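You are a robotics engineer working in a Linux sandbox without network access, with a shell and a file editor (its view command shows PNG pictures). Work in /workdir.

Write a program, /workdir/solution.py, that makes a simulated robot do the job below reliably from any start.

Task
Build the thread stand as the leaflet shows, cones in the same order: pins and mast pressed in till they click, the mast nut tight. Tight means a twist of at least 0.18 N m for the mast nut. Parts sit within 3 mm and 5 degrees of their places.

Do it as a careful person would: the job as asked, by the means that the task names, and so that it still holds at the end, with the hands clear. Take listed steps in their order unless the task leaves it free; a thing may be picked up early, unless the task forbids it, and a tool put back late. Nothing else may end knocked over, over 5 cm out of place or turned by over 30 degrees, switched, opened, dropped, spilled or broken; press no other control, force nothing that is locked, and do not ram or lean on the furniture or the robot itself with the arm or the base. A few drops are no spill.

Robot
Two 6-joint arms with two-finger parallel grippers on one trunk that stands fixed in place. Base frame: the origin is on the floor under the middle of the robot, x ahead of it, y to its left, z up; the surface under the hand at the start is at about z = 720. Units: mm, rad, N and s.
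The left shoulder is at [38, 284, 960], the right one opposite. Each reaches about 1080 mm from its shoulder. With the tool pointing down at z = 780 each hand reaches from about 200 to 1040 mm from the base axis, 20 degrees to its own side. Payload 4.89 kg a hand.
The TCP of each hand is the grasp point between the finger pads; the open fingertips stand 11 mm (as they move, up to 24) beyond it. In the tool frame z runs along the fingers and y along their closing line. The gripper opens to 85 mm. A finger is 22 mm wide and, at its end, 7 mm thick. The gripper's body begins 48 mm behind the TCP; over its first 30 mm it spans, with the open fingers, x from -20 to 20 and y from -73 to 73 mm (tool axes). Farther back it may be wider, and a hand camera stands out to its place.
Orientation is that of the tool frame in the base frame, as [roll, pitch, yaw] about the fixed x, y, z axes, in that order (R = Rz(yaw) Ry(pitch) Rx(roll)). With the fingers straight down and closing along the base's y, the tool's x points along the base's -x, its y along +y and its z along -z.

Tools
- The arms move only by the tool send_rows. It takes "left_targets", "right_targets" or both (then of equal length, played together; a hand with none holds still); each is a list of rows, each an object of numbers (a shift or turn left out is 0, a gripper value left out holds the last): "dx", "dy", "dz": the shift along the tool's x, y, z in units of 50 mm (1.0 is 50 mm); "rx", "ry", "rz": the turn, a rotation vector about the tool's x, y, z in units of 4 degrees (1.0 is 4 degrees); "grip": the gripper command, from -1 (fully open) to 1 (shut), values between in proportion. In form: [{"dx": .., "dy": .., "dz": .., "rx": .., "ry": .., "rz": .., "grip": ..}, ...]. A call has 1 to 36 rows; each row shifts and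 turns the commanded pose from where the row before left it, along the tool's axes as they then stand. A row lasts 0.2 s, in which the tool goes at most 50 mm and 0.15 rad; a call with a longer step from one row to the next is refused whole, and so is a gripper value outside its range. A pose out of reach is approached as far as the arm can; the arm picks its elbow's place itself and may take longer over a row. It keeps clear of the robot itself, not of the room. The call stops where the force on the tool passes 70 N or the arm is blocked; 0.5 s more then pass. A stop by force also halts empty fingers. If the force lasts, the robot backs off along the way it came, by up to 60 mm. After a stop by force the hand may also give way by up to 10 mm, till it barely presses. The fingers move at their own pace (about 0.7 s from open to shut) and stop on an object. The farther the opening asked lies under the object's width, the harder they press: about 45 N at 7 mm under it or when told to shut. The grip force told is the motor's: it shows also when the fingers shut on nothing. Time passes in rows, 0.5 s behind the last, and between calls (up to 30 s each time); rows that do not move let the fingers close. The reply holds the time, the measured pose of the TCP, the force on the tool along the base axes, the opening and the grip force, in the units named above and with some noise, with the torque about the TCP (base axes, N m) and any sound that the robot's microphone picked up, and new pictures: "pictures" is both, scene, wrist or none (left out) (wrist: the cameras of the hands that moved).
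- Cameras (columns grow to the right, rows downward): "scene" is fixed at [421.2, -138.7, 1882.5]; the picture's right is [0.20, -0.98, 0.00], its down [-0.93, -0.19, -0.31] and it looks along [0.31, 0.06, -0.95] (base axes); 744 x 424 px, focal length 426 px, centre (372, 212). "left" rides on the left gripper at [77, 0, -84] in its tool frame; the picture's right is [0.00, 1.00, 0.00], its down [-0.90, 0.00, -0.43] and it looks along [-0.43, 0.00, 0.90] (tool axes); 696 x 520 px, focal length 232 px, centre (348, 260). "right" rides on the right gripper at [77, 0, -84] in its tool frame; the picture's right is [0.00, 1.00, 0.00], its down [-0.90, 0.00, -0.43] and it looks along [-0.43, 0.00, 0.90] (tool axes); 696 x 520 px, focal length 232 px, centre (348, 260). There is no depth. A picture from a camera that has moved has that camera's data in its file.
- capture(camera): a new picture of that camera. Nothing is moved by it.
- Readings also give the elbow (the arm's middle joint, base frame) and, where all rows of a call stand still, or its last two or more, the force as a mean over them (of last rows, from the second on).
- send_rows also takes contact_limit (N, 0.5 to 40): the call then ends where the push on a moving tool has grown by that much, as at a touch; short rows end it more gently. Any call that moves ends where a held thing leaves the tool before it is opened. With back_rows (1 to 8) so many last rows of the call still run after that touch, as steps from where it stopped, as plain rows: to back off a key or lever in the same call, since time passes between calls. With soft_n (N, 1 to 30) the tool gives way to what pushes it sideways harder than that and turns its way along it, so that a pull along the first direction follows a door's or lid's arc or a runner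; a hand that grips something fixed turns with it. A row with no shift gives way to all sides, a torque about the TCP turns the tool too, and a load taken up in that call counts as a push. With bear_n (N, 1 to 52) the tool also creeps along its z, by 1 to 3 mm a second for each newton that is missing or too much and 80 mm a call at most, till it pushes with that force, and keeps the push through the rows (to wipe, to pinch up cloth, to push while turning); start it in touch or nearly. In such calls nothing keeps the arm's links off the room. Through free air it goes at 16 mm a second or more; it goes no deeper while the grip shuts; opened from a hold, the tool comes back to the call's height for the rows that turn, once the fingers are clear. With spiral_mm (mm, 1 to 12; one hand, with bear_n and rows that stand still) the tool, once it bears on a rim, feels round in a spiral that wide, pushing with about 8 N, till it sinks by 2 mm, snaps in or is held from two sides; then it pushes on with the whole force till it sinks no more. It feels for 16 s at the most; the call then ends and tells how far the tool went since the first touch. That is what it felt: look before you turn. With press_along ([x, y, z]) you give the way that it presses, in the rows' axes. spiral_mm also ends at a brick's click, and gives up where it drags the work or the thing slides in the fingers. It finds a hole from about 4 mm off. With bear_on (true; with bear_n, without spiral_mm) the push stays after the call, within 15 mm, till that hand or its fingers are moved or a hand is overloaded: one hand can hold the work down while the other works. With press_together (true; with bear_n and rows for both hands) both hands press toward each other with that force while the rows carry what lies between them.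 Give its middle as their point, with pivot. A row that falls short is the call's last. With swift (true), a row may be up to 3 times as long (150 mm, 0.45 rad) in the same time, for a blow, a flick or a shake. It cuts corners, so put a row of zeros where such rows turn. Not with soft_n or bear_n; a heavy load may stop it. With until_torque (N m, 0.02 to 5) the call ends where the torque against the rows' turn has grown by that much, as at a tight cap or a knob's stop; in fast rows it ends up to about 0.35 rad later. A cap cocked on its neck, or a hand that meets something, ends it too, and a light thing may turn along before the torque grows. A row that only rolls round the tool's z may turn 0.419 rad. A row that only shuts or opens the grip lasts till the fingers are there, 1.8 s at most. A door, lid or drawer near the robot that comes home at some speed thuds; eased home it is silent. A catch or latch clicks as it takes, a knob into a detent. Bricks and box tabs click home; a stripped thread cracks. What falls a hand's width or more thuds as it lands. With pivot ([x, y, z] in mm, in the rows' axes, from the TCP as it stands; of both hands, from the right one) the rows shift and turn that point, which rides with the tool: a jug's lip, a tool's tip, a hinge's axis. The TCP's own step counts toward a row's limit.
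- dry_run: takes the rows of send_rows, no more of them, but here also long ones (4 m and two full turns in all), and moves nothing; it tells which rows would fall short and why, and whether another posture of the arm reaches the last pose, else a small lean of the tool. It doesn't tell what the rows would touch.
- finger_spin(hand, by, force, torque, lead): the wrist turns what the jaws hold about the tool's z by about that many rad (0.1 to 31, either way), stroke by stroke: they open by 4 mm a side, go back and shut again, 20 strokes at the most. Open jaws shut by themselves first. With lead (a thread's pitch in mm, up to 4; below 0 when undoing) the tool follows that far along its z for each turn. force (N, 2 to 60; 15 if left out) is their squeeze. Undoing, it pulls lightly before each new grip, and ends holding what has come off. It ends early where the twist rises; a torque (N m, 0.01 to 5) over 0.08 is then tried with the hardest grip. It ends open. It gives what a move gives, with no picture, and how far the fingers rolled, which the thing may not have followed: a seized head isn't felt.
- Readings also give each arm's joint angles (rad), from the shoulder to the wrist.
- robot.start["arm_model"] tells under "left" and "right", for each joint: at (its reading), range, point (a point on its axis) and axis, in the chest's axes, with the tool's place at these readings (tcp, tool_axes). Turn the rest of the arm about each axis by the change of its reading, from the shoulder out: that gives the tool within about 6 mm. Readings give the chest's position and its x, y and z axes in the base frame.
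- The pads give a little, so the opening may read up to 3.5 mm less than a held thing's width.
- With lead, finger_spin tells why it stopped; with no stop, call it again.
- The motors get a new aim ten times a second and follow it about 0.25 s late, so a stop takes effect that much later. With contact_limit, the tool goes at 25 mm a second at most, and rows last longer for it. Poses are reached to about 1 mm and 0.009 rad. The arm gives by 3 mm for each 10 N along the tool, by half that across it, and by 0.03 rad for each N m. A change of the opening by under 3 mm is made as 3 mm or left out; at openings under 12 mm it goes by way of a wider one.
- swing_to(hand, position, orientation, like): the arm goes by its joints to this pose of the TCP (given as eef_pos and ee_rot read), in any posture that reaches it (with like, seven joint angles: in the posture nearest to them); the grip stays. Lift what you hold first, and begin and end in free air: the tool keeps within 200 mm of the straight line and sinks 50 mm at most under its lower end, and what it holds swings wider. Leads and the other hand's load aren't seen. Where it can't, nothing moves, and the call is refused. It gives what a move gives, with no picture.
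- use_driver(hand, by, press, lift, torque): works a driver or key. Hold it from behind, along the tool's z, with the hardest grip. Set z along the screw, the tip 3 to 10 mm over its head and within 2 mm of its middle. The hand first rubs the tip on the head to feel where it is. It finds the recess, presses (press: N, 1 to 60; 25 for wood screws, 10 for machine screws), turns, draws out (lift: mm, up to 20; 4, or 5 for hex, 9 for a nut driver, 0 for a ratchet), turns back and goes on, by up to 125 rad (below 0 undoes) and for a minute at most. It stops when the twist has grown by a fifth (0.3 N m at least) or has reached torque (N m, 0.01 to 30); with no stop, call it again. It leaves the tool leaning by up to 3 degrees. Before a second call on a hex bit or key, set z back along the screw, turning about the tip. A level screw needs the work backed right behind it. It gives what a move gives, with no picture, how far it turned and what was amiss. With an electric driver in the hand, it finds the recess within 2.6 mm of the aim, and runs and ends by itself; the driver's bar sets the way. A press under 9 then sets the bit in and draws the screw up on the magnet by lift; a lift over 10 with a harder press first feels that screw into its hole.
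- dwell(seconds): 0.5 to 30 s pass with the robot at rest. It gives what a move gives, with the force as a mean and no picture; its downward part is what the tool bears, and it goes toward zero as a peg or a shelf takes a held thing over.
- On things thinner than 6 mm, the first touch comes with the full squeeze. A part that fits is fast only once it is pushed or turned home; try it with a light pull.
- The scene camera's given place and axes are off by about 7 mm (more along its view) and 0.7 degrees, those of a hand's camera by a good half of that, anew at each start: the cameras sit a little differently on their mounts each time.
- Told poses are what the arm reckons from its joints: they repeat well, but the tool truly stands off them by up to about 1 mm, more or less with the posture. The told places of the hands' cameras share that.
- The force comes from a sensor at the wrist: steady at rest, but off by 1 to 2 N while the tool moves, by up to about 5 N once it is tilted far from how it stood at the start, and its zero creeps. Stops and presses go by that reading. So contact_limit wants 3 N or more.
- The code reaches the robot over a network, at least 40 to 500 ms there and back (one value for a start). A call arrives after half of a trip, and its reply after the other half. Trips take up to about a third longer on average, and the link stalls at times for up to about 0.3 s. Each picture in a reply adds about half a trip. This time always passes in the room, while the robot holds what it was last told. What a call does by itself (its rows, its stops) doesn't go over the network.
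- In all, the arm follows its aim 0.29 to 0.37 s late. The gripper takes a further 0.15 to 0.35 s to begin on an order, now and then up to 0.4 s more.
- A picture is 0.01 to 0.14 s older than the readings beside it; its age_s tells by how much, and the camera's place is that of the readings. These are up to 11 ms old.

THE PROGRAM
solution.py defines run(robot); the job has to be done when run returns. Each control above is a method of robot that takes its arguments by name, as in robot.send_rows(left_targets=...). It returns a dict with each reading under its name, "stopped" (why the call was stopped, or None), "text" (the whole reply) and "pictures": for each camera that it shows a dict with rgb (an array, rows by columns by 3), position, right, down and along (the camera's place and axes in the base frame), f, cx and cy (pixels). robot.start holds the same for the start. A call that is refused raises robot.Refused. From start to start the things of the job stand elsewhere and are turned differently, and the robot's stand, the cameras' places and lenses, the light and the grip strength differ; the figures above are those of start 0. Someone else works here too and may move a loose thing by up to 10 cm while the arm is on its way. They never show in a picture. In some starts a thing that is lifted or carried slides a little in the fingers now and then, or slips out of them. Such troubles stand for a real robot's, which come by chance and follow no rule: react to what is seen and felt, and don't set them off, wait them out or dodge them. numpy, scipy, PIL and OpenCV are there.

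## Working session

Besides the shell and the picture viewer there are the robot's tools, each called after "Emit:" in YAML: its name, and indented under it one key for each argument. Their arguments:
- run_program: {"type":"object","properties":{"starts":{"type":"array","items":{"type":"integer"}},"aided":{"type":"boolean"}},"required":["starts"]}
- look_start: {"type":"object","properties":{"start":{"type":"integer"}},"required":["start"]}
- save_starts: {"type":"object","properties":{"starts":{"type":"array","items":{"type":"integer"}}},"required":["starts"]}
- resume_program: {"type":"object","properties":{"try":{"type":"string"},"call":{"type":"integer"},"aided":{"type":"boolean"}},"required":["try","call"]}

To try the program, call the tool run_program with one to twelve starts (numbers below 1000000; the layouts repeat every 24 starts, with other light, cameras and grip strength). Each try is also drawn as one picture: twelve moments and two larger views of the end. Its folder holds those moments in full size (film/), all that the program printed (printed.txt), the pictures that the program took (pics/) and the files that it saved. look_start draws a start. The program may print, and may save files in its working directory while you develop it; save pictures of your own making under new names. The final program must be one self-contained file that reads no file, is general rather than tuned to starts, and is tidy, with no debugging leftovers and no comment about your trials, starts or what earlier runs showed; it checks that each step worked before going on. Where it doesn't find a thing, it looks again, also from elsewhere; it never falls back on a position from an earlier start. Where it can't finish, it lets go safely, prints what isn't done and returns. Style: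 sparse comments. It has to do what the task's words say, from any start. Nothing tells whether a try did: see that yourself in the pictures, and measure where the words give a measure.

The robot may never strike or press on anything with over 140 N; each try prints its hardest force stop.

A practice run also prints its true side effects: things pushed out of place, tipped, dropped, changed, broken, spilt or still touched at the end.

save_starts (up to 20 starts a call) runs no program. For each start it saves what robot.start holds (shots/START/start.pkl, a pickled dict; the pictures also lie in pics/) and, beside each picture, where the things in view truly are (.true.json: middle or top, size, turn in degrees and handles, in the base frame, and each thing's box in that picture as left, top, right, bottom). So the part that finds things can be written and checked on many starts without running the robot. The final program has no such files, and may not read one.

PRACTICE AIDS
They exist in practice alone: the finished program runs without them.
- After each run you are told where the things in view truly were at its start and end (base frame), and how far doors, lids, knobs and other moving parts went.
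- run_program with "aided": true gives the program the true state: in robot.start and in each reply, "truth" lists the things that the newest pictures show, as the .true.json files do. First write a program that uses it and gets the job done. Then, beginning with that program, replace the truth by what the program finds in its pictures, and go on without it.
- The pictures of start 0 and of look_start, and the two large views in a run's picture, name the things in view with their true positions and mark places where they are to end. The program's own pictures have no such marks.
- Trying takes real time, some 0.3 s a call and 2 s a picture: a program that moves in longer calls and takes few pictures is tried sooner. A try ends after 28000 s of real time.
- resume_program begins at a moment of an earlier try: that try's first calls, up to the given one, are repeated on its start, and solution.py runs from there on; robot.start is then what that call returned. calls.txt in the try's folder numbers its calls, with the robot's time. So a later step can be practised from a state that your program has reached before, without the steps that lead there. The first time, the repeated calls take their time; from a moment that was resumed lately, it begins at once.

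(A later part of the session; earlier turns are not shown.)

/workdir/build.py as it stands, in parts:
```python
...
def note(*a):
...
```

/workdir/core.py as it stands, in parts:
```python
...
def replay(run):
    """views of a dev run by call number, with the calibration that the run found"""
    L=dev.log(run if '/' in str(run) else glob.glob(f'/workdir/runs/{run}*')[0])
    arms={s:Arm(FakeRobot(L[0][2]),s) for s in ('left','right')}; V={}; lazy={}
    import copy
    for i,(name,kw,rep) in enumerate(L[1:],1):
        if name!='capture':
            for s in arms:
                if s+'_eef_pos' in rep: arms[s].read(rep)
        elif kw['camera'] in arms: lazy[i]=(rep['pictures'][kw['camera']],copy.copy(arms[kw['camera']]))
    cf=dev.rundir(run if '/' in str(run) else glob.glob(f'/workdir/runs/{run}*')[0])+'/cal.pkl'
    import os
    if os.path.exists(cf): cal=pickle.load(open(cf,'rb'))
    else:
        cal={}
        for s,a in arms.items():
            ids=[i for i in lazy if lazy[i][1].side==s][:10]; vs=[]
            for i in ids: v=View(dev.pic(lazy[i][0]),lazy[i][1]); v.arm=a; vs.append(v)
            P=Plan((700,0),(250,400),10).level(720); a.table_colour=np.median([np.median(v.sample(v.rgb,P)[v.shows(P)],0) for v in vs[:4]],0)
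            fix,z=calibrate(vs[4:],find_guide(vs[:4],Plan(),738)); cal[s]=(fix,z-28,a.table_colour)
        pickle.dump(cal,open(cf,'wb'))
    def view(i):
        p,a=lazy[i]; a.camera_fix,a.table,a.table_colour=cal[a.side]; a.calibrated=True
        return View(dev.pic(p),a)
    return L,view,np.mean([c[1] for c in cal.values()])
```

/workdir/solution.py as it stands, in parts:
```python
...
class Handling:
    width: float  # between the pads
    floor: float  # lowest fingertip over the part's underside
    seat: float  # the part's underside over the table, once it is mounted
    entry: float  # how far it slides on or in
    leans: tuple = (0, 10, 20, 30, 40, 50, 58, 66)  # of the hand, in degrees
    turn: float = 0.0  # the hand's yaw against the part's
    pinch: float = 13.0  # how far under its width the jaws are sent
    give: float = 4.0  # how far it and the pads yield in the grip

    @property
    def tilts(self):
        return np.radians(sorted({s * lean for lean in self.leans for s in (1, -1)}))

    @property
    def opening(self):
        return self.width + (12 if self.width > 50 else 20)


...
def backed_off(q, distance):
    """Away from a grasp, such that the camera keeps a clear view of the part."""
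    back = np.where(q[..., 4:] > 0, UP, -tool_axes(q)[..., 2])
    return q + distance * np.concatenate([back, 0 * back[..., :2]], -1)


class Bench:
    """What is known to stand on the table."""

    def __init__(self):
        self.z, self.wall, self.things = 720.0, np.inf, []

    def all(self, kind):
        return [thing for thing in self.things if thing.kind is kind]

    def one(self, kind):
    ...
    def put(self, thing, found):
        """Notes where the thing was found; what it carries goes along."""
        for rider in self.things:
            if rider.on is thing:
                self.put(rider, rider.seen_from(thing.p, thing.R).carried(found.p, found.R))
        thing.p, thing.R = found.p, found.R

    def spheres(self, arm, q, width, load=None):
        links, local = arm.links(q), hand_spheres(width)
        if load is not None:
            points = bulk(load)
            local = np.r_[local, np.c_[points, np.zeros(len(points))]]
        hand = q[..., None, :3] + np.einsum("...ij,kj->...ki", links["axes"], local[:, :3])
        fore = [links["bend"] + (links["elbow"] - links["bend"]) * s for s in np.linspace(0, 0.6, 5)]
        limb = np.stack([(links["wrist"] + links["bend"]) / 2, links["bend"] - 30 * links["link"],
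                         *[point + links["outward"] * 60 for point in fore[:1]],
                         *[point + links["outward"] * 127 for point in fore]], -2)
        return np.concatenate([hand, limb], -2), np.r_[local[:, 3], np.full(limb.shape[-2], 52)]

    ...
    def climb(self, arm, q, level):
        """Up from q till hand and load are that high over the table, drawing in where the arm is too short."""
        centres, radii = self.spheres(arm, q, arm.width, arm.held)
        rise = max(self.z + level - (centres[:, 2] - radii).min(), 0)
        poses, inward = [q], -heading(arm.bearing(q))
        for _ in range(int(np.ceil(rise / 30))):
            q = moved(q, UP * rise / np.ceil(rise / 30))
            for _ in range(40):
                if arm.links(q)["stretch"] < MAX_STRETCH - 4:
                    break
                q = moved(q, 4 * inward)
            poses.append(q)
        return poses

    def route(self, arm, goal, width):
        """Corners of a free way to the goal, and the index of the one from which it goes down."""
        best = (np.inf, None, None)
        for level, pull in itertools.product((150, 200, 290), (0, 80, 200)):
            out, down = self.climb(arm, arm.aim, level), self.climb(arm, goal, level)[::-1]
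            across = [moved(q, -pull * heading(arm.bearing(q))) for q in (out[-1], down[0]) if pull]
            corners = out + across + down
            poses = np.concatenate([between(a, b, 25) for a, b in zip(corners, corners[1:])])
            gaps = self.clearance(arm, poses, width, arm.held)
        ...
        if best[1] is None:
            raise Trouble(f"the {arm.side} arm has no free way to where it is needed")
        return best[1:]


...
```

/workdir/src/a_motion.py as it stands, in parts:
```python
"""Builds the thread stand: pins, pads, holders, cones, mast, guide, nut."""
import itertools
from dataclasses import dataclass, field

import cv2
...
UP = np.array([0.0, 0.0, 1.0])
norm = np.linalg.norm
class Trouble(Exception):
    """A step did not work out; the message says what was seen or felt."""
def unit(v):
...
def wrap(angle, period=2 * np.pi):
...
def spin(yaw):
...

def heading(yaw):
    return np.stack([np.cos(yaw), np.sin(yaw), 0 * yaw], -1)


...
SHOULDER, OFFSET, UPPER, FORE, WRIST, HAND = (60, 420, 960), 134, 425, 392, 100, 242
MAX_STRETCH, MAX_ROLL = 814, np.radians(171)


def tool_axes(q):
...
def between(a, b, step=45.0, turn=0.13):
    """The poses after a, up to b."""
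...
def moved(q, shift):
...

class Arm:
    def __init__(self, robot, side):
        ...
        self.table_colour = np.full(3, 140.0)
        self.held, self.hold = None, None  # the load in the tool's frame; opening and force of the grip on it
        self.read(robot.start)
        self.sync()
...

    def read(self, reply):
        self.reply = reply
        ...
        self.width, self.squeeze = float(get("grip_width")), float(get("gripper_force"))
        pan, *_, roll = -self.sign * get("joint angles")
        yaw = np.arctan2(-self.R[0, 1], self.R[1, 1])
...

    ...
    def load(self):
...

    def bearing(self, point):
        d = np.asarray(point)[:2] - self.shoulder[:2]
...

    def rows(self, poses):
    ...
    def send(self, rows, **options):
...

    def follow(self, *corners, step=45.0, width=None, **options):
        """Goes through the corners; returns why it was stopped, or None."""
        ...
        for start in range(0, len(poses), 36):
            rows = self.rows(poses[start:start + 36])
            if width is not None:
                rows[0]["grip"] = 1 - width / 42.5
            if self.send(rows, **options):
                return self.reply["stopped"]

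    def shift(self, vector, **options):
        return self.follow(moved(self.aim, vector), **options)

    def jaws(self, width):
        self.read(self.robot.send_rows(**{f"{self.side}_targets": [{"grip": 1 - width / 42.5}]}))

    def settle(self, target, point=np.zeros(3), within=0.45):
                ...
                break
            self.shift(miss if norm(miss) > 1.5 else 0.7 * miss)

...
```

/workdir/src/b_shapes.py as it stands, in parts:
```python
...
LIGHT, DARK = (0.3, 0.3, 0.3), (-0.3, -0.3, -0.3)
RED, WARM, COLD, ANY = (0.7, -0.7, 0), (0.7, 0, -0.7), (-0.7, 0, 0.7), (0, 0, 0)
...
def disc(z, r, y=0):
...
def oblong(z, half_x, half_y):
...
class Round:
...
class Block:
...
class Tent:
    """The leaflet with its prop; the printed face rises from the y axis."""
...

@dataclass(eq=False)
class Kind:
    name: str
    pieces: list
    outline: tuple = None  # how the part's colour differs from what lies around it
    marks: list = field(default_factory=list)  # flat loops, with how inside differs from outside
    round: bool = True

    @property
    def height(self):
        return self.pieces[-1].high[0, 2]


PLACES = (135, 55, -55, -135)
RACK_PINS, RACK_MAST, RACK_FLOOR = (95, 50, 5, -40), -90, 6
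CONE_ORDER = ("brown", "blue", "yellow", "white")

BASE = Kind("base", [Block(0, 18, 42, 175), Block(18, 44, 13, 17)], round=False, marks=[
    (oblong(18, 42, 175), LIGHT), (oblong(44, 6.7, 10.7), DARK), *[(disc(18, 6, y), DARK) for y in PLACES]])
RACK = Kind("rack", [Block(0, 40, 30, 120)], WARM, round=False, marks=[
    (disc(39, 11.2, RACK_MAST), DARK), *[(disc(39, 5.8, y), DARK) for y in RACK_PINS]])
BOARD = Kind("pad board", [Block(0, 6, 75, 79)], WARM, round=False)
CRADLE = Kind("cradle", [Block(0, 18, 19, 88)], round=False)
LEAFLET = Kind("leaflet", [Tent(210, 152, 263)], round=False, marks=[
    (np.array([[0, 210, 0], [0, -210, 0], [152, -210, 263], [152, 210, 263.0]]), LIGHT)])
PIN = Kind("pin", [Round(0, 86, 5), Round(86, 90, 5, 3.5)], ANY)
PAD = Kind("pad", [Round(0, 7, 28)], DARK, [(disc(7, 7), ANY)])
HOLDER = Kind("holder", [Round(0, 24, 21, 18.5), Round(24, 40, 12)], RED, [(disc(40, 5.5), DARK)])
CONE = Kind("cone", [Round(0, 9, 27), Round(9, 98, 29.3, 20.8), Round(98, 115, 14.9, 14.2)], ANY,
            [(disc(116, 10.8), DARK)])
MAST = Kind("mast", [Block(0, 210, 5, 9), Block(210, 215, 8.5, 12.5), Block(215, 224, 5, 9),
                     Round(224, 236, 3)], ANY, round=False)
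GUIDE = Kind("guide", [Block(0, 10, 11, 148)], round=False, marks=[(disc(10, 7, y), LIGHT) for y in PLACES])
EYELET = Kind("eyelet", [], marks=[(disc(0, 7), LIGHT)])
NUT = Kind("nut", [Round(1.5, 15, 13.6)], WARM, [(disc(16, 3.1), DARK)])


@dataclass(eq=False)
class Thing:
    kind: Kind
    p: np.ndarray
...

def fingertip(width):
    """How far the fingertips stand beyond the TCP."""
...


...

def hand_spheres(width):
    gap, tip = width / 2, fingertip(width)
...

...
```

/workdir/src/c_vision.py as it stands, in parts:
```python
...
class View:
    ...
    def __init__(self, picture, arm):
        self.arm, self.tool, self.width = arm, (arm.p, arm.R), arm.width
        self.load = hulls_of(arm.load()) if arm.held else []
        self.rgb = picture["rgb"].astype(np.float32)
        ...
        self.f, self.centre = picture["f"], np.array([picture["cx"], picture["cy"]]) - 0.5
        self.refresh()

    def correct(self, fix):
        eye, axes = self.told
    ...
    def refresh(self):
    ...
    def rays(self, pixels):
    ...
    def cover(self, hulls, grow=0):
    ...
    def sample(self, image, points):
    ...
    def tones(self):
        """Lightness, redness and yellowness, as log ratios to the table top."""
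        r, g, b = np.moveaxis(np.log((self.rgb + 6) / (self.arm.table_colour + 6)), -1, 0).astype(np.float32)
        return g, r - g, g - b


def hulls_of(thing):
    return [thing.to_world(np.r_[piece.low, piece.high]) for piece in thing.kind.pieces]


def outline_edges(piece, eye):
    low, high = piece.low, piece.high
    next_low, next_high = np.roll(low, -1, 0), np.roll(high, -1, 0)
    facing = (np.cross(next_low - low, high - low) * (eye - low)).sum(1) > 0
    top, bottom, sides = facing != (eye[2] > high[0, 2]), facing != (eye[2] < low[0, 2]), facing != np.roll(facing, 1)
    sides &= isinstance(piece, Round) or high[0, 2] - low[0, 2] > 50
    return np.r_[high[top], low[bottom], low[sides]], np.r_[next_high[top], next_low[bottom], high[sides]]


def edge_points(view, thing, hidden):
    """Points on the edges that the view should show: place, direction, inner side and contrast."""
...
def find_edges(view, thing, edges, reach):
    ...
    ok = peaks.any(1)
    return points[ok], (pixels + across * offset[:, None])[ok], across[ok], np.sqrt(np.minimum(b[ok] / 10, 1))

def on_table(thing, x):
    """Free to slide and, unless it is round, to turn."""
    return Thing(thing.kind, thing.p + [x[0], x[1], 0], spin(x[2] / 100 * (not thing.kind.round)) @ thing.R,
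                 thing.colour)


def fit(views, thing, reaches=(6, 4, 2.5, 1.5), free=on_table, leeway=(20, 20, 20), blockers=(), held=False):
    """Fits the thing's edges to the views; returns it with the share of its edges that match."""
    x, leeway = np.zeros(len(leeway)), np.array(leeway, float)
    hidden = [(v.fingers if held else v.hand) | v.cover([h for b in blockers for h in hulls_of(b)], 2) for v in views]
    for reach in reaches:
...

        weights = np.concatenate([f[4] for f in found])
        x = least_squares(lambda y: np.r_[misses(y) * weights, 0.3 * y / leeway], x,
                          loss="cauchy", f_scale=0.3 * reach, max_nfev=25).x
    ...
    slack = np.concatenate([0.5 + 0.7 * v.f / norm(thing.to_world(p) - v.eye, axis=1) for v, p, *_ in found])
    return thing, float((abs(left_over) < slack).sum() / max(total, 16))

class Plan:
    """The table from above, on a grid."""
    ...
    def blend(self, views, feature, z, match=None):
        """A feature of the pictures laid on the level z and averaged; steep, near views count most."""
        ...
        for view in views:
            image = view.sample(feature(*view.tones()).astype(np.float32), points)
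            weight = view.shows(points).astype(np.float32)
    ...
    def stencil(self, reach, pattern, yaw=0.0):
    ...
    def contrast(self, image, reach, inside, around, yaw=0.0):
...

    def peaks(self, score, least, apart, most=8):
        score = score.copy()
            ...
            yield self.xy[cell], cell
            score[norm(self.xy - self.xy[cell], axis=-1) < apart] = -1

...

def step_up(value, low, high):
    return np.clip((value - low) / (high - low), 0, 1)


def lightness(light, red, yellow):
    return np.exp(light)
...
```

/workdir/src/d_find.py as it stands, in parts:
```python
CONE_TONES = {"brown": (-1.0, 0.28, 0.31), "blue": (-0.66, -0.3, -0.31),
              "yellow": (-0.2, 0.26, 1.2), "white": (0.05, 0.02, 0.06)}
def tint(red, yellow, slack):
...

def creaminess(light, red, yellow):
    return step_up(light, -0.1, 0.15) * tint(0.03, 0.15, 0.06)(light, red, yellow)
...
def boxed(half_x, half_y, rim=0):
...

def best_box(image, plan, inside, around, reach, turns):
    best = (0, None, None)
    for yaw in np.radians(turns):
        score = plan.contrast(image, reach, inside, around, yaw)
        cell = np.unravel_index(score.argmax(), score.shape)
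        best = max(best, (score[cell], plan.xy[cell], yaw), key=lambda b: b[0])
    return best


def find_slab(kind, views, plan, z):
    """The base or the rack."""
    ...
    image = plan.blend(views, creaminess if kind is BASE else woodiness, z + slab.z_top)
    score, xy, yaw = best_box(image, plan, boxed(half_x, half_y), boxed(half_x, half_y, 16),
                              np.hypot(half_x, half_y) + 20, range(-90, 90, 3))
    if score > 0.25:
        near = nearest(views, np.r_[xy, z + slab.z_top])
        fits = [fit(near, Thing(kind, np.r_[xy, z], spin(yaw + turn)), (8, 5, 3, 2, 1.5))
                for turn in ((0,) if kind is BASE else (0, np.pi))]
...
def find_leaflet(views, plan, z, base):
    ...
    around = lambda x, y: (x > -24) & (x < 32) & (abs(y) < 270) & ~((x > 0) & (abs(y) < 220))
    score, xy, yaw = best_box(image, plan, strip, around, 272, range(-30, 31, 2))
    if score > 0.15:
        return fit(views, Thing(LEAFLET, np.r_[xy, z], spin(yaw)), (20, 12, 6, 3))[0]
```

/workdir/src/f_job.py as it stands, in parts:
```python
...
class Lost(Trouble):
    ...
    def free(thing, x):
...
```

```bash
cd /workdir && mkdir -p old1 && cp src/*.py old1/ && python - <<'E'
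import re
def sub(path,pairs):
    s=open(path).read()
    for a,b in pairs:
        assert s.count(a)==1,(path,a,s.count(a))
        s=s.replace(a,b)
    open(path,'w').write(s)

sub('src/a_motion.py',[
('''def heading(yaw):''','''def pitched(angle):
    c, s = np.cos(angle), np.sin(angle)
    return np.array([[c, 0, s], [0, 1.0, 0], [-s, 0, c]])


def step_up(value, low, high):
    return np.clip((value - low) / (high - low), 0, 1)


def apart(a, b):
    """The distance seen from above."""
    return norm(a[..., :2] - b[..., :2], axis=-1)


def heading(yaw):'''),
('''MAX_STRETCH, MAX_ROLL = 814, np.radians(171)
''','''MAX_STRETCH, MAX_ROLL = 814, np.radians(171)
CAMERA = np.array([77.0, 0, -84])
'''),
('''class Arm:''','''def withdrawn(q, distance):
    back = -tool_axes(q)[..., 2]
    return q + distance * np.concatenate([back, 0 * back[..., :2]], -1)


class Arm:'''),
('''        self.held, self.hold = None, None  # the load in the tool's frame; opening and force of the grip on it
''','''        self.held, self.hold = None, None  # the load in the tool's frame, and how it is held
        self.shut_width, self.clicked = 0.0, False
'''),
('''        pan, *_, roll''','''        self.clicked |= "snap" in str(reply.get("heard"))
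        pan, *_, roll'''),
('''    def bearing(self, point):''','''    def gripping(self):
        return self.width > self.shut_width - 3 and self.squeeze > 1.2

    def bearing(self, point):'''),
('''step=45.0, width=None, **options):''','''step=45.0, **options):'''),
('''            rows = self.rows(poses[start:start + 36])
            if width is not None:
                rows[0]["grip"] = 1 - width / 42.5
            if self.send(rows, **options):
''','''            if self.send(self.rows(poses[start:start + 36]), **options):
'''),
('''    def shift(self, vector, **options):
        return self.follow(moved(self.aim, vector), **options)

    def jaws(self, width):
        self.read(self.robot.send_rows(**{f"{self.side}_targets": [{"grip": 1 - width / 42.5}]}))
''','''    def wait(self, seconds=0.5):
        self.read(self.robot.dwell(seconds=seconds))

    def jaws(self, width):
        """Sends the fingers to the width and waits till they rest."""
        opening = width > self.width
        self.send([{"grip": 1 - width / 42.5}])
        for _ in range(4):
            before = self.width
            if opening and before > width - 2.5:
                break
            self.wait()
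            if abs(self.width - before) < 0.5:
                break
'''),
('''            self.shift(miss if norm(miss) > 1.5 else 0.7 * miss)''','''            self.follow(moved(self.aim, miss if norm(miss) > 1.5 else 0.7 * miss))'''),
])

s=open('src/b_shapes.py').read()
a=s.index('@dataclass(eq=False)\nclass Kind'); b=s.index('def fingertip(width)')
s=s[:a]+'''@dataclass(eq=False)
class Kind:
    name: str
    pieces: list
    outline: tuple = None  # how the part's colour differs from what lies around it
    marks: list = field(default_factory=list)  # flat loops, with how inside differs from outside
    round: bool = True
    postures: tuple = ()  # in which it can come to rest, its length along x

    @property
    def height(self):
        return self.pieces[-1].high[0, 2]

    @cached_property
    def skin(self):
        """Points all over the surface."""
        points = []
        for piece in self.pieces:
            for share in np.linspace(0, 1, 2 + int((piece.high[0, 2] - piece.low[0, 2]) / 14)):
                loop = (piece.low + share * (piece.high - piece.low))[::3 if isinstance(piece, Round) else 1]
                for a, b in zip(loop, np.roll(loop, -1, 0)):
                    points += list(np.linspace(a, b, 1 + int(norm(b - a) / 16), endpoint=False))
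        return np.array(points)

    @cached_property
    def radius(self):
        return norm(self.skin, axis=1).max()


PLACES = (135, 55, -55, -135)
RACK_PINS, RACK_MAST, RACK_FLOOR = (95, 50, 5, -40), -90, 6
CONE_ORDER = ("brown", "blue", "yellow", "white")
STANDING, LYING, INVERTED = pitched(0), pitched(np.pi / 2), pitched(np.pi)
ACROSS = np.pi / 2

BASE = Kind("base", [Block(0, 18, 42, 175), Block(18, 44, 13, 17)], round=False, marks=[
    (oblong(18, 42, 175), LIGHT), (oblong(44, 6.7, 10.7), DARK), *[(disc(18, 6, y), DARK) for y in PLACES]])
RACK = Kind("rack", [Block(0, 40, 30, 120)], WARM, round=False, marks=[
    (disc(39, 11.2, RACK_MAST), DARK), *[(disc(39, 5.8, y), DARK) for y in RACK_PINS]])
BOARD = Kind("pad board", [Block(0, 4, 79, 79)], round=False)
PEDESTAL = Kind("pedestal", [Round(0, 18, 12), Round(18, 23, 3.5)])
CRADLE = Kind("cradle", [Block(0, 4, 19, 88)], round=False)
TRESTLE = Kind("trestle", [Block(0, 18, 19, 7)], round=False)
LEAFLET = Kind("leaflet", [Tent(210, 152, 263)], round=False, marks=[
    (np.array([[0, 210, 0], [0, -210, 0], [152, -210, 263], [152, 210, 263.0]]), LIGHT)])
FLAT = (BASE, RACK, BOARD, PEDESTAL, CRADLE, TRESTLE)

PIN = Kind("pin", [Round(0, 86, 5), Round(86, 90, 5, 3.5)], ANY, postures=(LYING,))
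PAD = Kind("pad", [Round(0, 7, 28)], DARK, [(disc(7, 7), ANY)], postures=(STANDING,))
HOLDER = Kind("holder", [Round(0, 24, 21, 18.5), Round(24, 40, 12)], RED, [(disc(40, 5.5), DARK)],
              postures=(STANDING, LYING, INVERTED))
CONE = Kind("cone", [Round(0, 9, 27), Round(9, 98, 29.3, 20.8), Round(98, 115, 14.9, 14.2)], ANY,
            [(disc(116, 10.8), DARK)], postures=(STANDING, LYING))
MAST = Kind("mast", [Block(0, 210, 5, 9), Block(210, 215, 8.5, 12.5), Block(215, 224, 5, 9), Round(224, 236, 3)],
            ANY, round=False, postures=(LYING, LYING @ spin(ACROSS)))
GUIDE = Kind("guide", [Block(0, 10, 11, 148)], marks=[(disc(10, 7, y), LIGHT) for y in PLACES],
             round=False, postures=(spin(ACROSS),))
NUT = Kind("nut", [Round(1.5, 15, 13.6)], WARM, [(disc(16, 3.1), DARK)], postures=(STANDING, LYING))
PARTS, PRESSED = (PIN, PAD, HOLDER, CONE, MAST, GUIDE, NUT), (PIN, MAST)

EYELET = Kind("eyelet", [], marks=[(disc(0, 7), LIGHT)])
PIN_TOP = Kind("pin", [Round(70, 86, 5), Round(86, 90, 5, 3.5)], ANY, [(disc(90, 3.5), ANY)])
SOCKET = Kind("socket", [], marks=[(oblong(44, 6.7, 10.7), DARK), (oblong(44, 13, 17), ANY)], round=False)


@dataclass(eq=False)
class Thing:
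    kind: Kind
    p: np.ndarray
    R: np.ndarray = field(default_factory=lambda: np.eye(3))
    colour: str = ""
    on: "Thing" = None  # what carries it
    mounted: bool = False

    def __str__(self):
        return f"{self.colour} {self.kind.name}".strip()

    @property
    def yaw(self):
        return np.arctan2(-self.R[0, 1], self.R[1, 1])

    @property
    def axis(self):
        return self.R[:, 2]

    @property
    def upright(self):
        return self.axis[2] > 0.98

    @property
    def middle(self):
        return self.at(0, 0, self.kind.height / 2)

    def at(self, *local):
        return self.p + self.R @ np.array(local, float)

    def to_world(self, points):
        return points @ self.R.T + self.p

    def carried(self, p, R):
        return Thing(self.kind, p + R @ self.p, R @ self.R, self.colour)

    def seen_from(self, p, R):
        return self.carried(-R.T @ p, R.T)

    def distance(self, points):
        local = (points - self.p) @ self.R
        return np.min([piece.distance(local) for piece in self.kind.pieces], 0)


'''+s[b:s.index('def hand_spheres')]+'''def finger_points(width):
    """The outline of the fingertips, from shut on this width to open."""
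    tip = fingertip(width)
    return np.array([(x, s * y, tip - h) for x in (-11, 0, 11) for h in (0, 12, 24)
                     for y in (width / 2 + 3, width / 2 + 16) for s in (-1, 1)])


def hand_spheres(width):
    gap, tip = width / 2, fingertip(width)
    finger = [(x, gap + y, tip - h, r) for x in (-6, 6) for y, h, r in ((4, 4.5, 5), (5.5, 14, 6.5), (5.5, 25, 6.5))]
    side = finger + [(0, gap + 8, tip - 36, 13), (0, gap + 18, tip - 48, 16), (0, 54, -68, 20), (0, 54, -88, 20),
                     (0, 27, -68, 20)]
    rest = [(0, 0, -68, 20), (0, 0, -92, 24), (-38, 0, -98, 24), (80, 0, -100, 22), (52, 0, -112, 16),
            *[(0, 0, -h, 42) for h in (132, 165, 200, 240, 268)]]
    return np.array([(x, s * y, z, r) for s in (-1, 1) for x, y, z, r in side] + rest, float)
'''
open('src/b_shapes.py','w').write(s)
sub('src/a_motion.py',[('''import itertools
from dataclasses import dataclass, field
''','''import copy
import itertools
from dataclasses import dataclass, field
from functools import cached_property
''')])

sub('src/c_vision.py',[
('''        self.refresh()

    def correct''','''        self.fresh = 1.0
        self.refresh()

    def correct'''),
('''        self.load = hulls_of(arm.load()) if arm.held else []''','''        self.load = hulls_of(arm.load()) if arm.held else []'''),
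('''        return g, r - g, g - b

''','''        return g, r - g, g - b

    def news(self, earlier, gone, known):
        """This view, weighted by how it differs from an earlier one, or else from its own background."""
        now = np.log(self.rgb + 10)
        then = np.log(cv2.medianBlur(self.rgb.astype(np.uint8), 101) + np.float32(10))
        if earlier:
            pixels = np.dstack(np.indices(self.hand.shape)[::-1])
            old = np.log(earlier.sample(earlier.rgb, self.eye + 450 * self.rays(pixels)) + 10)
            same = ~(self.hand | earlier.hand | self.cover(hulls_of(*gone), 5))
            then[same] = old[same] + np.median(now[same] - old[same], 0)
        view = copy.copy(self)
        change = np.maximum(now - cv2.dilate(then, None), cv2.erode(then, None) - now).max(2)
        view.fresh, view.hand = step_up(change, 0.05, 0.2), self.hand | self.cover(hulls_of(*known), 2)
        return view

'''),
('''def hulls_of(thing):
    return [thing.to_world(np.r_[piece.low, piece.high]) for piece in thing.kind.pieces]''',
'''def hulls_of(*things):
    return [thing.to_world(np.r_[piece.low, piece.high]) for thing in things for piece in thing.kind.pieces]'''),
('''across[ok], np.sqrt(np.minimum(b[ok] / 10, 1))''','''across[ok], b[ok]'''),
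('''    """Free to slide and, unless it is round, to turn."""
    return Thing(thing.kind, thing.p + [x[0], x[1], 0], spin(x[2] / 100 * (not thing.kind.round)) @ thing.R,
                 thing.colour)
''','''    """Free to slide and, where that shows, to turn."""
    turn = x[2] / 100 * (not (thing.kind.round and abs(thing.axis[2]) > 0.98))
    return Thing(thing.kind, thing.p + [x[0], x[1], 0], spin(turn) @ thing.R, thing.colour)


def in_space(thing, x):
    turn = Rotation.from_rotvec(thing.R @ (x[3:] * [1, 1, not thing.kind.round]) / 100).as_matrix()
    return thing.carried(thing.middle - turn @ thing.middle + x[:3], turn)
'''),
('''blockers=(), held=False):
    """Fits the thing's edges to the views; returns it with the share of its edges that match."""''',
'''blockers=(), held=False,
        crisp=5.0):
    """Fits the thing's edges to the views; returns it with the share of its edges that match and are that crisp."""'''),
('''v.cover([h for b in blockers for h in hulls_of(b)], 2)''','''v.cover(hulls_of(*blockers), 2)'''),
('''        weights = np.concatenate([f[4] for f in found])
''','''        strength = np.concatenate([f[4] for f in found])
        weights = np.sqrt(np.minimum(strength / 10, 1))
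'''),
('''float((abs(left_over) < slack).sum() / max(total, 16))''','''float(np.minimum(strength / crisp, 1)[abs(left_over) < slack].sum() / max(total, 16))'''),
('''view.sample(feature(*view.tones()).astype(np.float32), points)''','''view.sample((feature(*view.tones()) * view.fresh).astype(np.float32), points)'''),
('''def step_up(value, low, high):
    return np.clip((value - low) / (high - low), 0, 1)


''',''),
('''    def peaks(self, score, least, apart, most=8):''','''    def best_turns(self, image, reach, inside, around, degrees):
        """For each cell, the greatest contrast and the yaw that gives it."""
        scores = np.array([self.contrast(image, reach, inside, around, yaw) for yaw in np.radians(degrees)])
        return scores.max(0), np.radians(degrees)[scores.argmax(0)]

    def peaks(self, score, least, spacing, most=8):'''),
('''axis=-1) < apart] = -1''','''axis=-1) < spacing] = -1'''),
])

sub('src/d_find.py',[
('''def best_box(image, plan, inside, around, reach, turns):
    best = (0, None, None)
    for yaw in np.radians(turns):
        score = plan.contrast(image, reach, inside, around, yaw)
        cell = np.unravel_index(score.argmax(), score.shape)
        best = max(best, (score[cell], plan.xy[cell], yaw), key=lambda b: b[0])
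    return best


''',''),
('''    score, xy, yaw = best_box(image, plan, boxed(half_x, half_y), boxed(half_x, half_y, 16),
                              np.hypot(half_x, half_y) + 20, range(-90, 90, 3))
    if score > 0.25:
''','''    score, yaw = plan.best_turns(image, np.hypot(half_x, half_y) + 20, boxed(half_x, half_y),
                                 boxed(half_x, half_y, 16), range(-90, 90, 3))
    for xy, cell in plan.peaks(score, 0.25, 100, 2):
'''),
('''spin(yaw + turn)), (8, 5''','''spin(yaw[cell] + turn)), (8, 5'''),
('''    score, xy, yaw = best_box(image, plan, strip, around, 272, range(-30, 31, 2))
    if score > 0.15:
        return fit(views, Thing(LEAFLET, np.r_[xy, z], spin(yaw)), (20, 12, 6, 3))[0]
''','''    score, yaw = plan.best_turns(image, 272, strip, around, range(-30, 31, 2))
    for xy, cell in plan.peaks(score, 0.15, 100, 1):
        return fit(views, Thing(LEAFLET, np.r_[xy, z], spin(yaw[cell])), (20, 12, 6, 3))[0]


def look_of(part):
    if part.kind is CONE:
        return tint(*CONE_TONES[part.colour][1:], 0.25)
    return {PAD: feltiness, HOLDER: redness, GUIDE: darkness, NUT: brassiness}.get(part.kind, tint(0, 0.05, 0.3))


def guess_strays(part, views, bench):
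    """Poses in which a part like this may have come to rest, each with a score."""
    plan, guesses = Plan(), []
    for posture, floor in itertools.product(part.kind.postures, (0, 18)):
        half_x, half_y, half_z = np.ptp(part.kind.skin @ posture.T, axis=0) / 2
        image = plan.blend(views, look_of(part), bench.z + floor + half_z)
        score, yaw = plan.best_turns(image, np.hypot(half_x, half_y) + 14, boxed(half_x, half_y),
                                     boxed(half_x, half_y, 12), np.arange(0, 180, min(300 / half_x, 15)))
        for xy, cell in plan.peaks(score, 0.12, 50, 3):
            turns = (0, np.pi) if half_x > 40 else np.radians(np.arange(0, 360, 30))
            for guess in (bench.rest(part, posture, xy, yaw[cell] + turn) for turn in turns):
                if not any(norm(guess.p - g.p) < 3 and norm((guess.R - g.R)[:, 2 if g.kind.round else slice(3)]) < 0.1
                           for _, g in guesses):
                    guesses.append((score[cell], guess))
    return guesses


def recognise(guesses, views, bench):
    """The guess that suits the close views best, fitted to them, and how well it does."""
    low = min(guess.middle[2] for guess in guesses)
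    blockers = [t for t in bench.things if t.kind in PARTS and t.at(0, 0, t.kind.height)[2] > low + 10]
    fits = []
    for guess in guesses:
        if guess.on:
            fits.append((guess, fit(views, guess, (3, 2, 1.5), blockers=blockers, crisp=12)[1]))
        else:
            fits.append(fit(views, guess, (10, 6, 3, 2), blockers=blockers, crisp=12))
    fits = [(part, match + 0.05) if part.on else
            fit(views, part, (4, 2.5, 1.5), in_space, (10,) * 6, blockers, crisp=12)
            for part, match in sorted(fits, key=lambda f: -f[1])[:6]]
    note("fits", [(p.middle.round(), p.axis.round(2).tolist(), round(m, 2)) for p, m in fits])  #DEV
    return max(fits, key=lambda f: f[1])
'''),
('''def creaminess''','''def darkness(light, red, yellow):
    return step_up(-light, 0.2, 0.5) * tint(0, 0, 0.25)(light, red, yellow)


def creaminess'''),
])
E
cat > src/e_plan.py <<'E'


# ---------------------------------------------------------------- planning

@dataclass(eq=False)
class Grip:
    width: float  # between the pads
    floor: float  # how far down the part the fingertips reach, from its underside
    leans: tuple  # of the hand against the part's axis, in degrees
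    turn: float = 0.0  # the hand's yaw against the part's
    pinch: float = 13.0  # how far under its width the jaws are sent
    give: float = 4.0  # how far the part and the pads yield
    cost: float = 0.0

    @property
    def opening(self):
        return self.width + (12 if self.width > 50 else 20)


@dataclass
class Way:
    """How an arm can hold a part where it stands."""
    cost: float
    arm: Arm = None
    part: Thing = None
    hold: tuple = None  # grip and lean
    q: np.ndarray = None


@dataclass
class Seat:
    level: float  # of the part's underside over the table
    entry: float  # how far the part slides on or in
    hover: float  # the height over the seat at which it is brought
    caught: float  # the height under which it must have found its way


LEANS = (0, 10, 20, 30, 40, 50, 58, 66)
GRIPS = {
    BASE: [Grip(26, 27, (0,), ACROSS)],
    PIN: [Grip(10, 48, LEANS + (76, 100, 125)), Grip(10, 28, (50, 66), cost=2), Grip(10, 62, (50, 66, 76), cost=1)],
    PAD: [Grip(56, -3, (0, 10, 20, 30, 50), pinch=8, give=9)],
    HOLDER: [Grip(24, 25.5, LEANS), Grip(40, 4, (45, 135), cost=4)],
    CONE: [Grip(29.5, 101.5, LEANS)],
    MAST: [Grip(18, 150, (45, 55, 66)), Grip(10, 150, (45, 55, 66), ACROSS, cost=3),
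           Grip(18, 110, (90, 125), cost=3)],
    GUIDE: [Grip(22, -6, (0, 10, 20, 30, 40), ACROSS)],
    NUT: [Grip(27.6, 3, (0, 10, 20, 30, 40, 50))],
}
SEATS = {PIN: Seat(6, 12, 44, 8), PAD: Seat(18, 78, 92, 25), HOLDER: Seat(25, 71, 85, 4), CONE: Seat(25, 71, 85, 4),
         MAST: Seat(18.5, 26, 58, 18), GUIDE: Seat(233.5, 21, 35, 4), NUT: Seat(243.5, 11, 22, 14)}


def holds_for(kind):
    return [(grip, np.radians(lean)) for grip in GRIPS[kind]
            for lean in sorted({s * lean for lean in grip.leans for s in (1, -1)})]


def pitch_of(part, yaw):
    """How far the part's axis is tipped towards the heading."""
    return np.arctan2(heading(yaw) @ part.axis, part.axis[2])


def closing_line(part, grip):
    """The line along which the jaws must close, or None if any level one will do."""
    if not part.kind.round:
        return part.R @ heading(grip.turn + np.pi / 2)
    return unit(np.cross(UP, part.axis)) if abs(part.axis[2]) < 0.98 else None


def squared_up(part, grip, yaw):
    """The yaw nearest to this one at which the pads lie flat on the part."""
    line = closing_line(part, grip)
    return yaw if line is None else yaw + wrap(np.arctan2(-line[0], line[1]) - yaw, np.pi)


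def as_held(part, grip, arm):
    """The part in the tool's frame, once the jaws have centred it."""
    local, side = part.seen_from(arm.p, arm.R), np.array([0, 1.0, 0])
    along = max(grip.floor, 0) + 11
    axis = unit(local.axis * (1 - side))
    return Thing(part.kind, local.at(0, 0, along) * (1 - side) - along * axis,
                 np.c_[np.cross(side, axis), side, axis] @ spin(-grip.turn), part.colour)


def holding(arm, place, yaw, height):
    """The pose that holds the arm's load at this height over a place."""
    if not place.kind.round or not place.upright:
        yaw = squared_up(place, arm.hold[0], yaw)
    lean = np.arctan2(-arm.held.axis[0], -arm.held.axis[2])
    q = np.array([0, 0, 0, yaw, wrap(lean - pitch_of(place, yaw))])
    return moved(q, place.p + height * UP - tool_axes(q) @ arm.held.p)


def backed_off(q, distance):
    """Away from a grasp, such that the camera keeps a clear view of the part."""
    return np.where(q[..., 4:] > 0, moved(q, distance * UP), withdrawn(q, distance))


class Bench:
    """What is known to stand on the table."""

    def __init__(self):
        self.z, self.wall, self.things = 720.0, np.inf, []
        self.failed = []  # poses at which something went wrong

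    def all(self, kind):
        return [thing for thing in self.things if thing.kind is kind]

    def one(self, kind):
        return next(iter(self.all(kind)), None)

    def loose(self, kind):
        return [thing for thing in self.all(kind) if not thing.mounted]

    def riders(self, thing):
        return [rider for rider in self.things if rider.on is thing]

    def put(self, thing, found):
        """Notes where the thing was found; what it carries goes along."""
        for rider in self.riders(thing):
            self.put(rider, rider.seen_from(thing.p, thing.R).carried(found.p, found.R))
        thing.p, thing.R = found.p, found.R

    def having(self, things):
        bench = copy.copy(self)
        bench.things = things
        return bench

    def ground(self, points, margin=0.0):
        """The level of what lies under the points."""
        level = np.full(points.shape[:-1], self.z)
        for thing in self.things:
            if thing.kind in FLAT or thing.kind is PAD and thing.mounted:
                near = apart(points, thing.p) < thing.kind.radius + margin
                local = (points[near] - thing.p) @ thing.R
                for piece in thing.kind.pieces:
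                    top = local[:, 2] = piece.high[0, 2] - 0.01
                    level[near] = np.maximum(level[near], (piece.distance(local) < margin) * (thing.p[2] + top))
        return level

    def rest(self, part, posture, xy, yaw):
        """A part like this one, let down over xy till it lies as low as it can."""
        turns = np.array([spin(yaw) @ pitched(slope) @ posture for slope in np.radians(np.arange(-24, 25, 2))])
        half = UP * part.kind.height / 2
        points = np.einsum("sij,nj->sni", turns, part.kind.skin - half) + np.r_[xy, 0]
        levels = (self.ground(points) - points[..., 2]).max(1)
        k = levels.argmin()
        return Thing(part.kind, np.r_[xy, levels[k]] - turns[k] @ half, turns[k], part.colour)

    def spheres(self, arm, q, width, load=None):
        links, local = arm.links(q), hand_spheres(width)
        if load is not None:
            points = load.to_world(load.kind.skin)
            local = np.r_[local, np.c_[points, np.zeros(len(points))]]
        hand = q[..., None, :3] + np.einsum("...ij,kj->...ki", links["axes"], local[:, :3])
        fore = [links["bend"] + (links["elbow"] - links["bend"]) * s for s in np.linspace(0, 0.6, 5)]
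        limb = np.stack([(links["wrist"] + links["bend"]) / 2, links["bend"] - 30 * links["link"],
                         fore[0] + links["outward"] * 60, *[point + links["outward"] * 127 for point in fore]], -2)
        return np.concatenate([hand, limb], -2), np.r_[local[:, 3], np.full(limb.shape[-2], 52)]

    def clearance(self, arm, q, width, load=None):
        """Fingertips and load may come down on the table and on flat things; the rest of the arm may not."""
        centres, radii = self.spheres(arm, q, width, load)
        radii = np.broadcast_to(radii, centres.shape[:-1])
        gaps = np.minimum(np.where(radii > 10, centres[..., 2] - self.z, np.inf), self.wall - centres[..., 0])
        for thing in self.things:
            near = norm(centres - thing.p, axis=-1) < thing.kind.radius + radii + 40
            least = np.where((radii[near] < 10) & (thing.kind in FLAT), radii[near] + 3, -np.inf)
            gaps[near] = np.minimum(gaps[near], np.maximum(thing.distance(centres[near]), least))
        return (gaps - radii).min(-1)

    def rate(self, arm, path, width):
        """The cost of working along paths of poses, each from the pose path[0]."""
        links, q = arm.links(path), path[0]
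        ok = links["ok"].all(0) & (abs(links["roll"]).max(0) < MAX_ROLL - 0.08) & (abs(q[..., 4]) < 1.4)
        gap = np.full(ok.shape, -1.0)
        gap[ok] = self.clearance(arm, path[:, ok], width).min(0)
        cost = (np.maximum(24 - gap, 0) / 10) ** 2 + (np.maximum(links["stretch"].max(0) - 780, 0) / 20) ** 2
        cost += 2 * abs(q[..., 4]) + 0.1 * abs(links["roll"][0])
        for failed in self.failed:
            cost += 3 * np.exp(-(((q - failed) / [50, 50, 50, 0.5, 0.4]) ** 2).sum(-1))
        return np.where(gap > 2, cost, np.inf)

    def grasp_poses(self, part, grip, yaws, leans):
        """Poses by lean and yaw in which the part's axis runs across the pads, and which of them reach it."""
        lean, pitch = np.array(leans)[:, None, None], pitch_of(part, yaws)[:, None]
        q = np.zeros((len(leans), len(yaws), 5))
        q[..., 3], q[..., 4:] = yaws, wrap(lean - pitch)
        axes = tool_axes(q)
        depth = 8.8 * np.clip(lean / 0.8, -1, 1) * abs(np.cos(lean)) + 6 * np.sign(lean) * step_up(abs(lean), 0.8, 1.6)
        tip = part.p + part.axis * (grip.floor + 11 * abs(np.sin(lean)))
        tip = tip + depth * (heading(yaws) * np.cos(pitch) - UP * np.sin(pitch))
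        q[..., :3] = tip - fingertip(grip.width) * axes[..., 2]
        points = q[..., None, :3] + np.einsum("...ij,kj->...ki", axes, finger_points(grip.width))
        others = self.having([t for t in self.things if t.kind is not PEDESTAL or apart(t.p, part.p) > 6])
        lift = np.maximum(others.ground(points, 1.5) + 1 - points[..., 2], 0).max(-1)
        q[..., 2] += lift
        taken = part.at(0, 0, min(grip.floor + 11, part.kind.height))
        return q, (lift == 0) | (points[..., 2].min(-1) + lift < taken[2] - 2.2)

    def rise(self, part):
        """How far the part must go straight up to come free."""
        threaded = any(t.kind in PRESSED and t.mounted and apart(t.p, part.p) < 8 for t in self.things)
        return SEATS[part.kind].hover if part.kind in PRESSED or threaded and part.kind in SEATS else 20

    def ways(self, arm, part, holds, placing=False):
        """The best way for each of the holds."""
        around = self.having([t for t in self.things if t is not part and not (t.mounted and apart(t.p, part.p) < 6)])
        rise, ways = self.rise(part), []
        for grip, group in itertools.groupby(holds, key=lambda hold: hold[0]):
            leans, line = [lean for _, lean in group], closing_line(part, grip)
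            yaws = arm.bearing(part.p) + np.radians(np.arange(-180, 181, 12))
            askew = 0 * yaws
            if line is not None:
                askew = np.repeat(np.radians((-28, -14, 0, 14, 28) if part.kind.round and not placing else (0,)), 3)
                yaws = squared_up(part, grip, arm.bearing(part.p)) + askew + np.resize((-np.pi, 0, np.pi), len(askew))
            q, ok = self.grasp_poses(part, grip, yaws, leans)
            away = withdrawn(q, self.way_out(part)) if placing else backed_off(q, 70)
            path = np.stack([q, moved(q, UP * rise / 2), moved(q, UP * rise), (q + away) / 2, away])
            cost = around.rate(arm, path, grip.opening) + grip.cost + 20 * askew ** 2
            if part.mounted:
                ok &= (abs(q[..., 4]) < (0.01 if part.kind is NUT else 0.6 if part.kind is PAD else 1.4))
            cost[~ok | (line is not None and abs(line[2]) > 0.6)] = np.inf
            ways += [Way(c.min(), arm, part, (grip, lean), poses[c.argmin()]) for c, poses, lean in zip(cost, q, leans)]
        return ways

    @staticmethod
    def way_out(part):
        return {MAST: 45, NUT: 22}.get(part.kind, 30)

    def transfer(self, arms, parts, places):
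        """The cheapest pair of ways, to take and to give, that brings a part to a place of its colour."""
        best, holds = (Way(np.inf), Way(np.inf)), holds_for(parts[0].kind)
        for arm in arms:
            takes = [way for part in parts for way in self.ways(arm, part, holds) if way.cost < np.inf]
            usable = [hold for hold in holds if any(take.hold == hold for take in takes)]
            gives = [way for place in places for way in self.ways(arm, place, usable, True)]
            pairs = [(a, b) for a in takes for b in gives if a.hold == b.hold and a.part.colour == b.part.colour]
            best = min([best] + pairs, key=total_cost)
        return best

    def free_spots(self, part, views):
        """Places on the bare table where the part can be put down."""
        plan = Plan((self.one(BASE).p[0] - 80, 0), (230, 420), 10.0)
        room = np.min([t.distance(plan.level(self.z + 3)) for t in self.things if t is not part], 0)
        room = np.minimum(room, 100) * (cv2.erode(plan.blend(views, bareness, self.z), np.ones((5, 5))) > 0.6)
        bias = 0.04 * apart(plan.xy, np.array([600, 0])) + 0.03 * apart(plan.xy, part.p)
        for posture in part.kind.postures[:2]:
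            half_x, half_y, _ = np.ptp(part.kind.skin @ posture.T, axis=0) / 2
            yaws = (0,) if posture is STANDING else np.radians((0, 45, 90, 135) if part.kind is GUIDE else (90, 180, 270))
            for yaw in yaws:
                shape = plan.stencil(half_x + 20, boxed(half_x + 5, half_y + 5), yaw) > 0.3
                least = cv2.erode(room, shape.astype(np.uint8), borderValue=0)
                for xy, _ in plan.peaks(np.where(least > 25, least + 50 - bias, 0), 1, 90, 10 // len(yaws)):
                    yield self.rest(part, posture, xy, yaw)

    def vantage(self, arm, point, direction, nearest):
        """The way to look down at the point from that side, from as near as is safe."""
        height, yaw, tilt = np.meshgrid(nearest + np.array([0, 50, 110, 180, 260]),
                                        arm.bearing(point) + np.radians(np.arange(-150, 151, 30)),
                                        (-0.6, -0.3, 0, 0.3, 0.6), indexing="ij")
        sight = height[..., None] * (UP + 0.45 * heading(direction))
        q = np.concatenate([point + sight, np.stack([yaw, tilt], -1)], -1)
        axes = tool_axes(q)
        q[..., :3] -= axes @ CAMERA
        x, y, z = np.moveaxis(np.einsum("...ij,...i->...j", axes, -sight), -1, 0)
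        cost = self.rate(arm, q[None], 85) + height / 60 + 0.5 * abs(yaw - arm.bearing(point))
        line = point + sight[..., None, :] * np.linspace(0.15, 0.8, 14)[:, None]
        cost += 4 * (np.min([t.distance(line) for t in self.things], 0).min(-1) < 6)
        cost[(x < -0.45 * z) | (x > 0.1 * z) | (abs(y) > 0.8 * z) | (q[..., 2] < self.z + 70)] = np.inf
        best = np.unravel_index(cost.argmin(), cost.shape)
        return Way(cost[best], arm, q=q[best])

    def climb(self, arm, q, level):
        """Up from q till hand and load are that high over the table, drawing in where the arm is too short."""
        centres, radii = self.spheres(arm, q, arm.width, arm.held)
        rise = max(self.z + level - (centres[:, 2] - radii).min(), 0)
        poses, inward = [q], -heading(arm.bearing(q))
        for _ in range(int(np.ceil(rise / 30))):
            q = moved(q, UP * rise / np.ceil(rise / 30))
            for _ in range(40):
                if arm.links(q)["stretch"] < MAX_STRETCH - 4:
                    break
                q = moved(q, 4 * inward)
            poses.append(q)
        return poses

    def route(self, arm, goal, width):
        """A low, free way to the goal: the corners up and across, the corners down, and its least clearance."""
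        best = (np.inf,)
        for level, pull in itertools.product((80, 115, 150, 200, 290)[0 if arm.held else 2:], (0, 80, 200)):
            out, down = self.climb(arm, arm.aim, level), self.climb(arm, goal, level)[::-1]
            across = [moved(q, -pull * heading(arm.bearing(q))) for q in (out[-1], down[0]) if pull]
            corners = out + across + down
            poses = np.concatenate([between(a, b, 14, 0.07) for a, b in zip(corners, corners[1:])])
            if arm.links(poses)["ok"][5:].all():
                gaps = self.clearance(arm, poses, width, arm.held)
                cost = (np.maximum(30 - gaps, 0) ** 2).sum() + 1e4 * (gaps < 1).sum() + 8 * len(poses)
                if cost < best[0]:
                    passing = gaps[2:-2].min(initial=np.inf)
                    best = (cost, out[1:] + across + down[:1], down[1:], passing)
        if best[0] == np.inf:
            raise Trouble(f"the {arm.side} arm has no free way to where it is needed")
        return best[1:]


def total_cost(ways):
    return sum(way.cost for way in ways)
E
```

```text
(no output)
```

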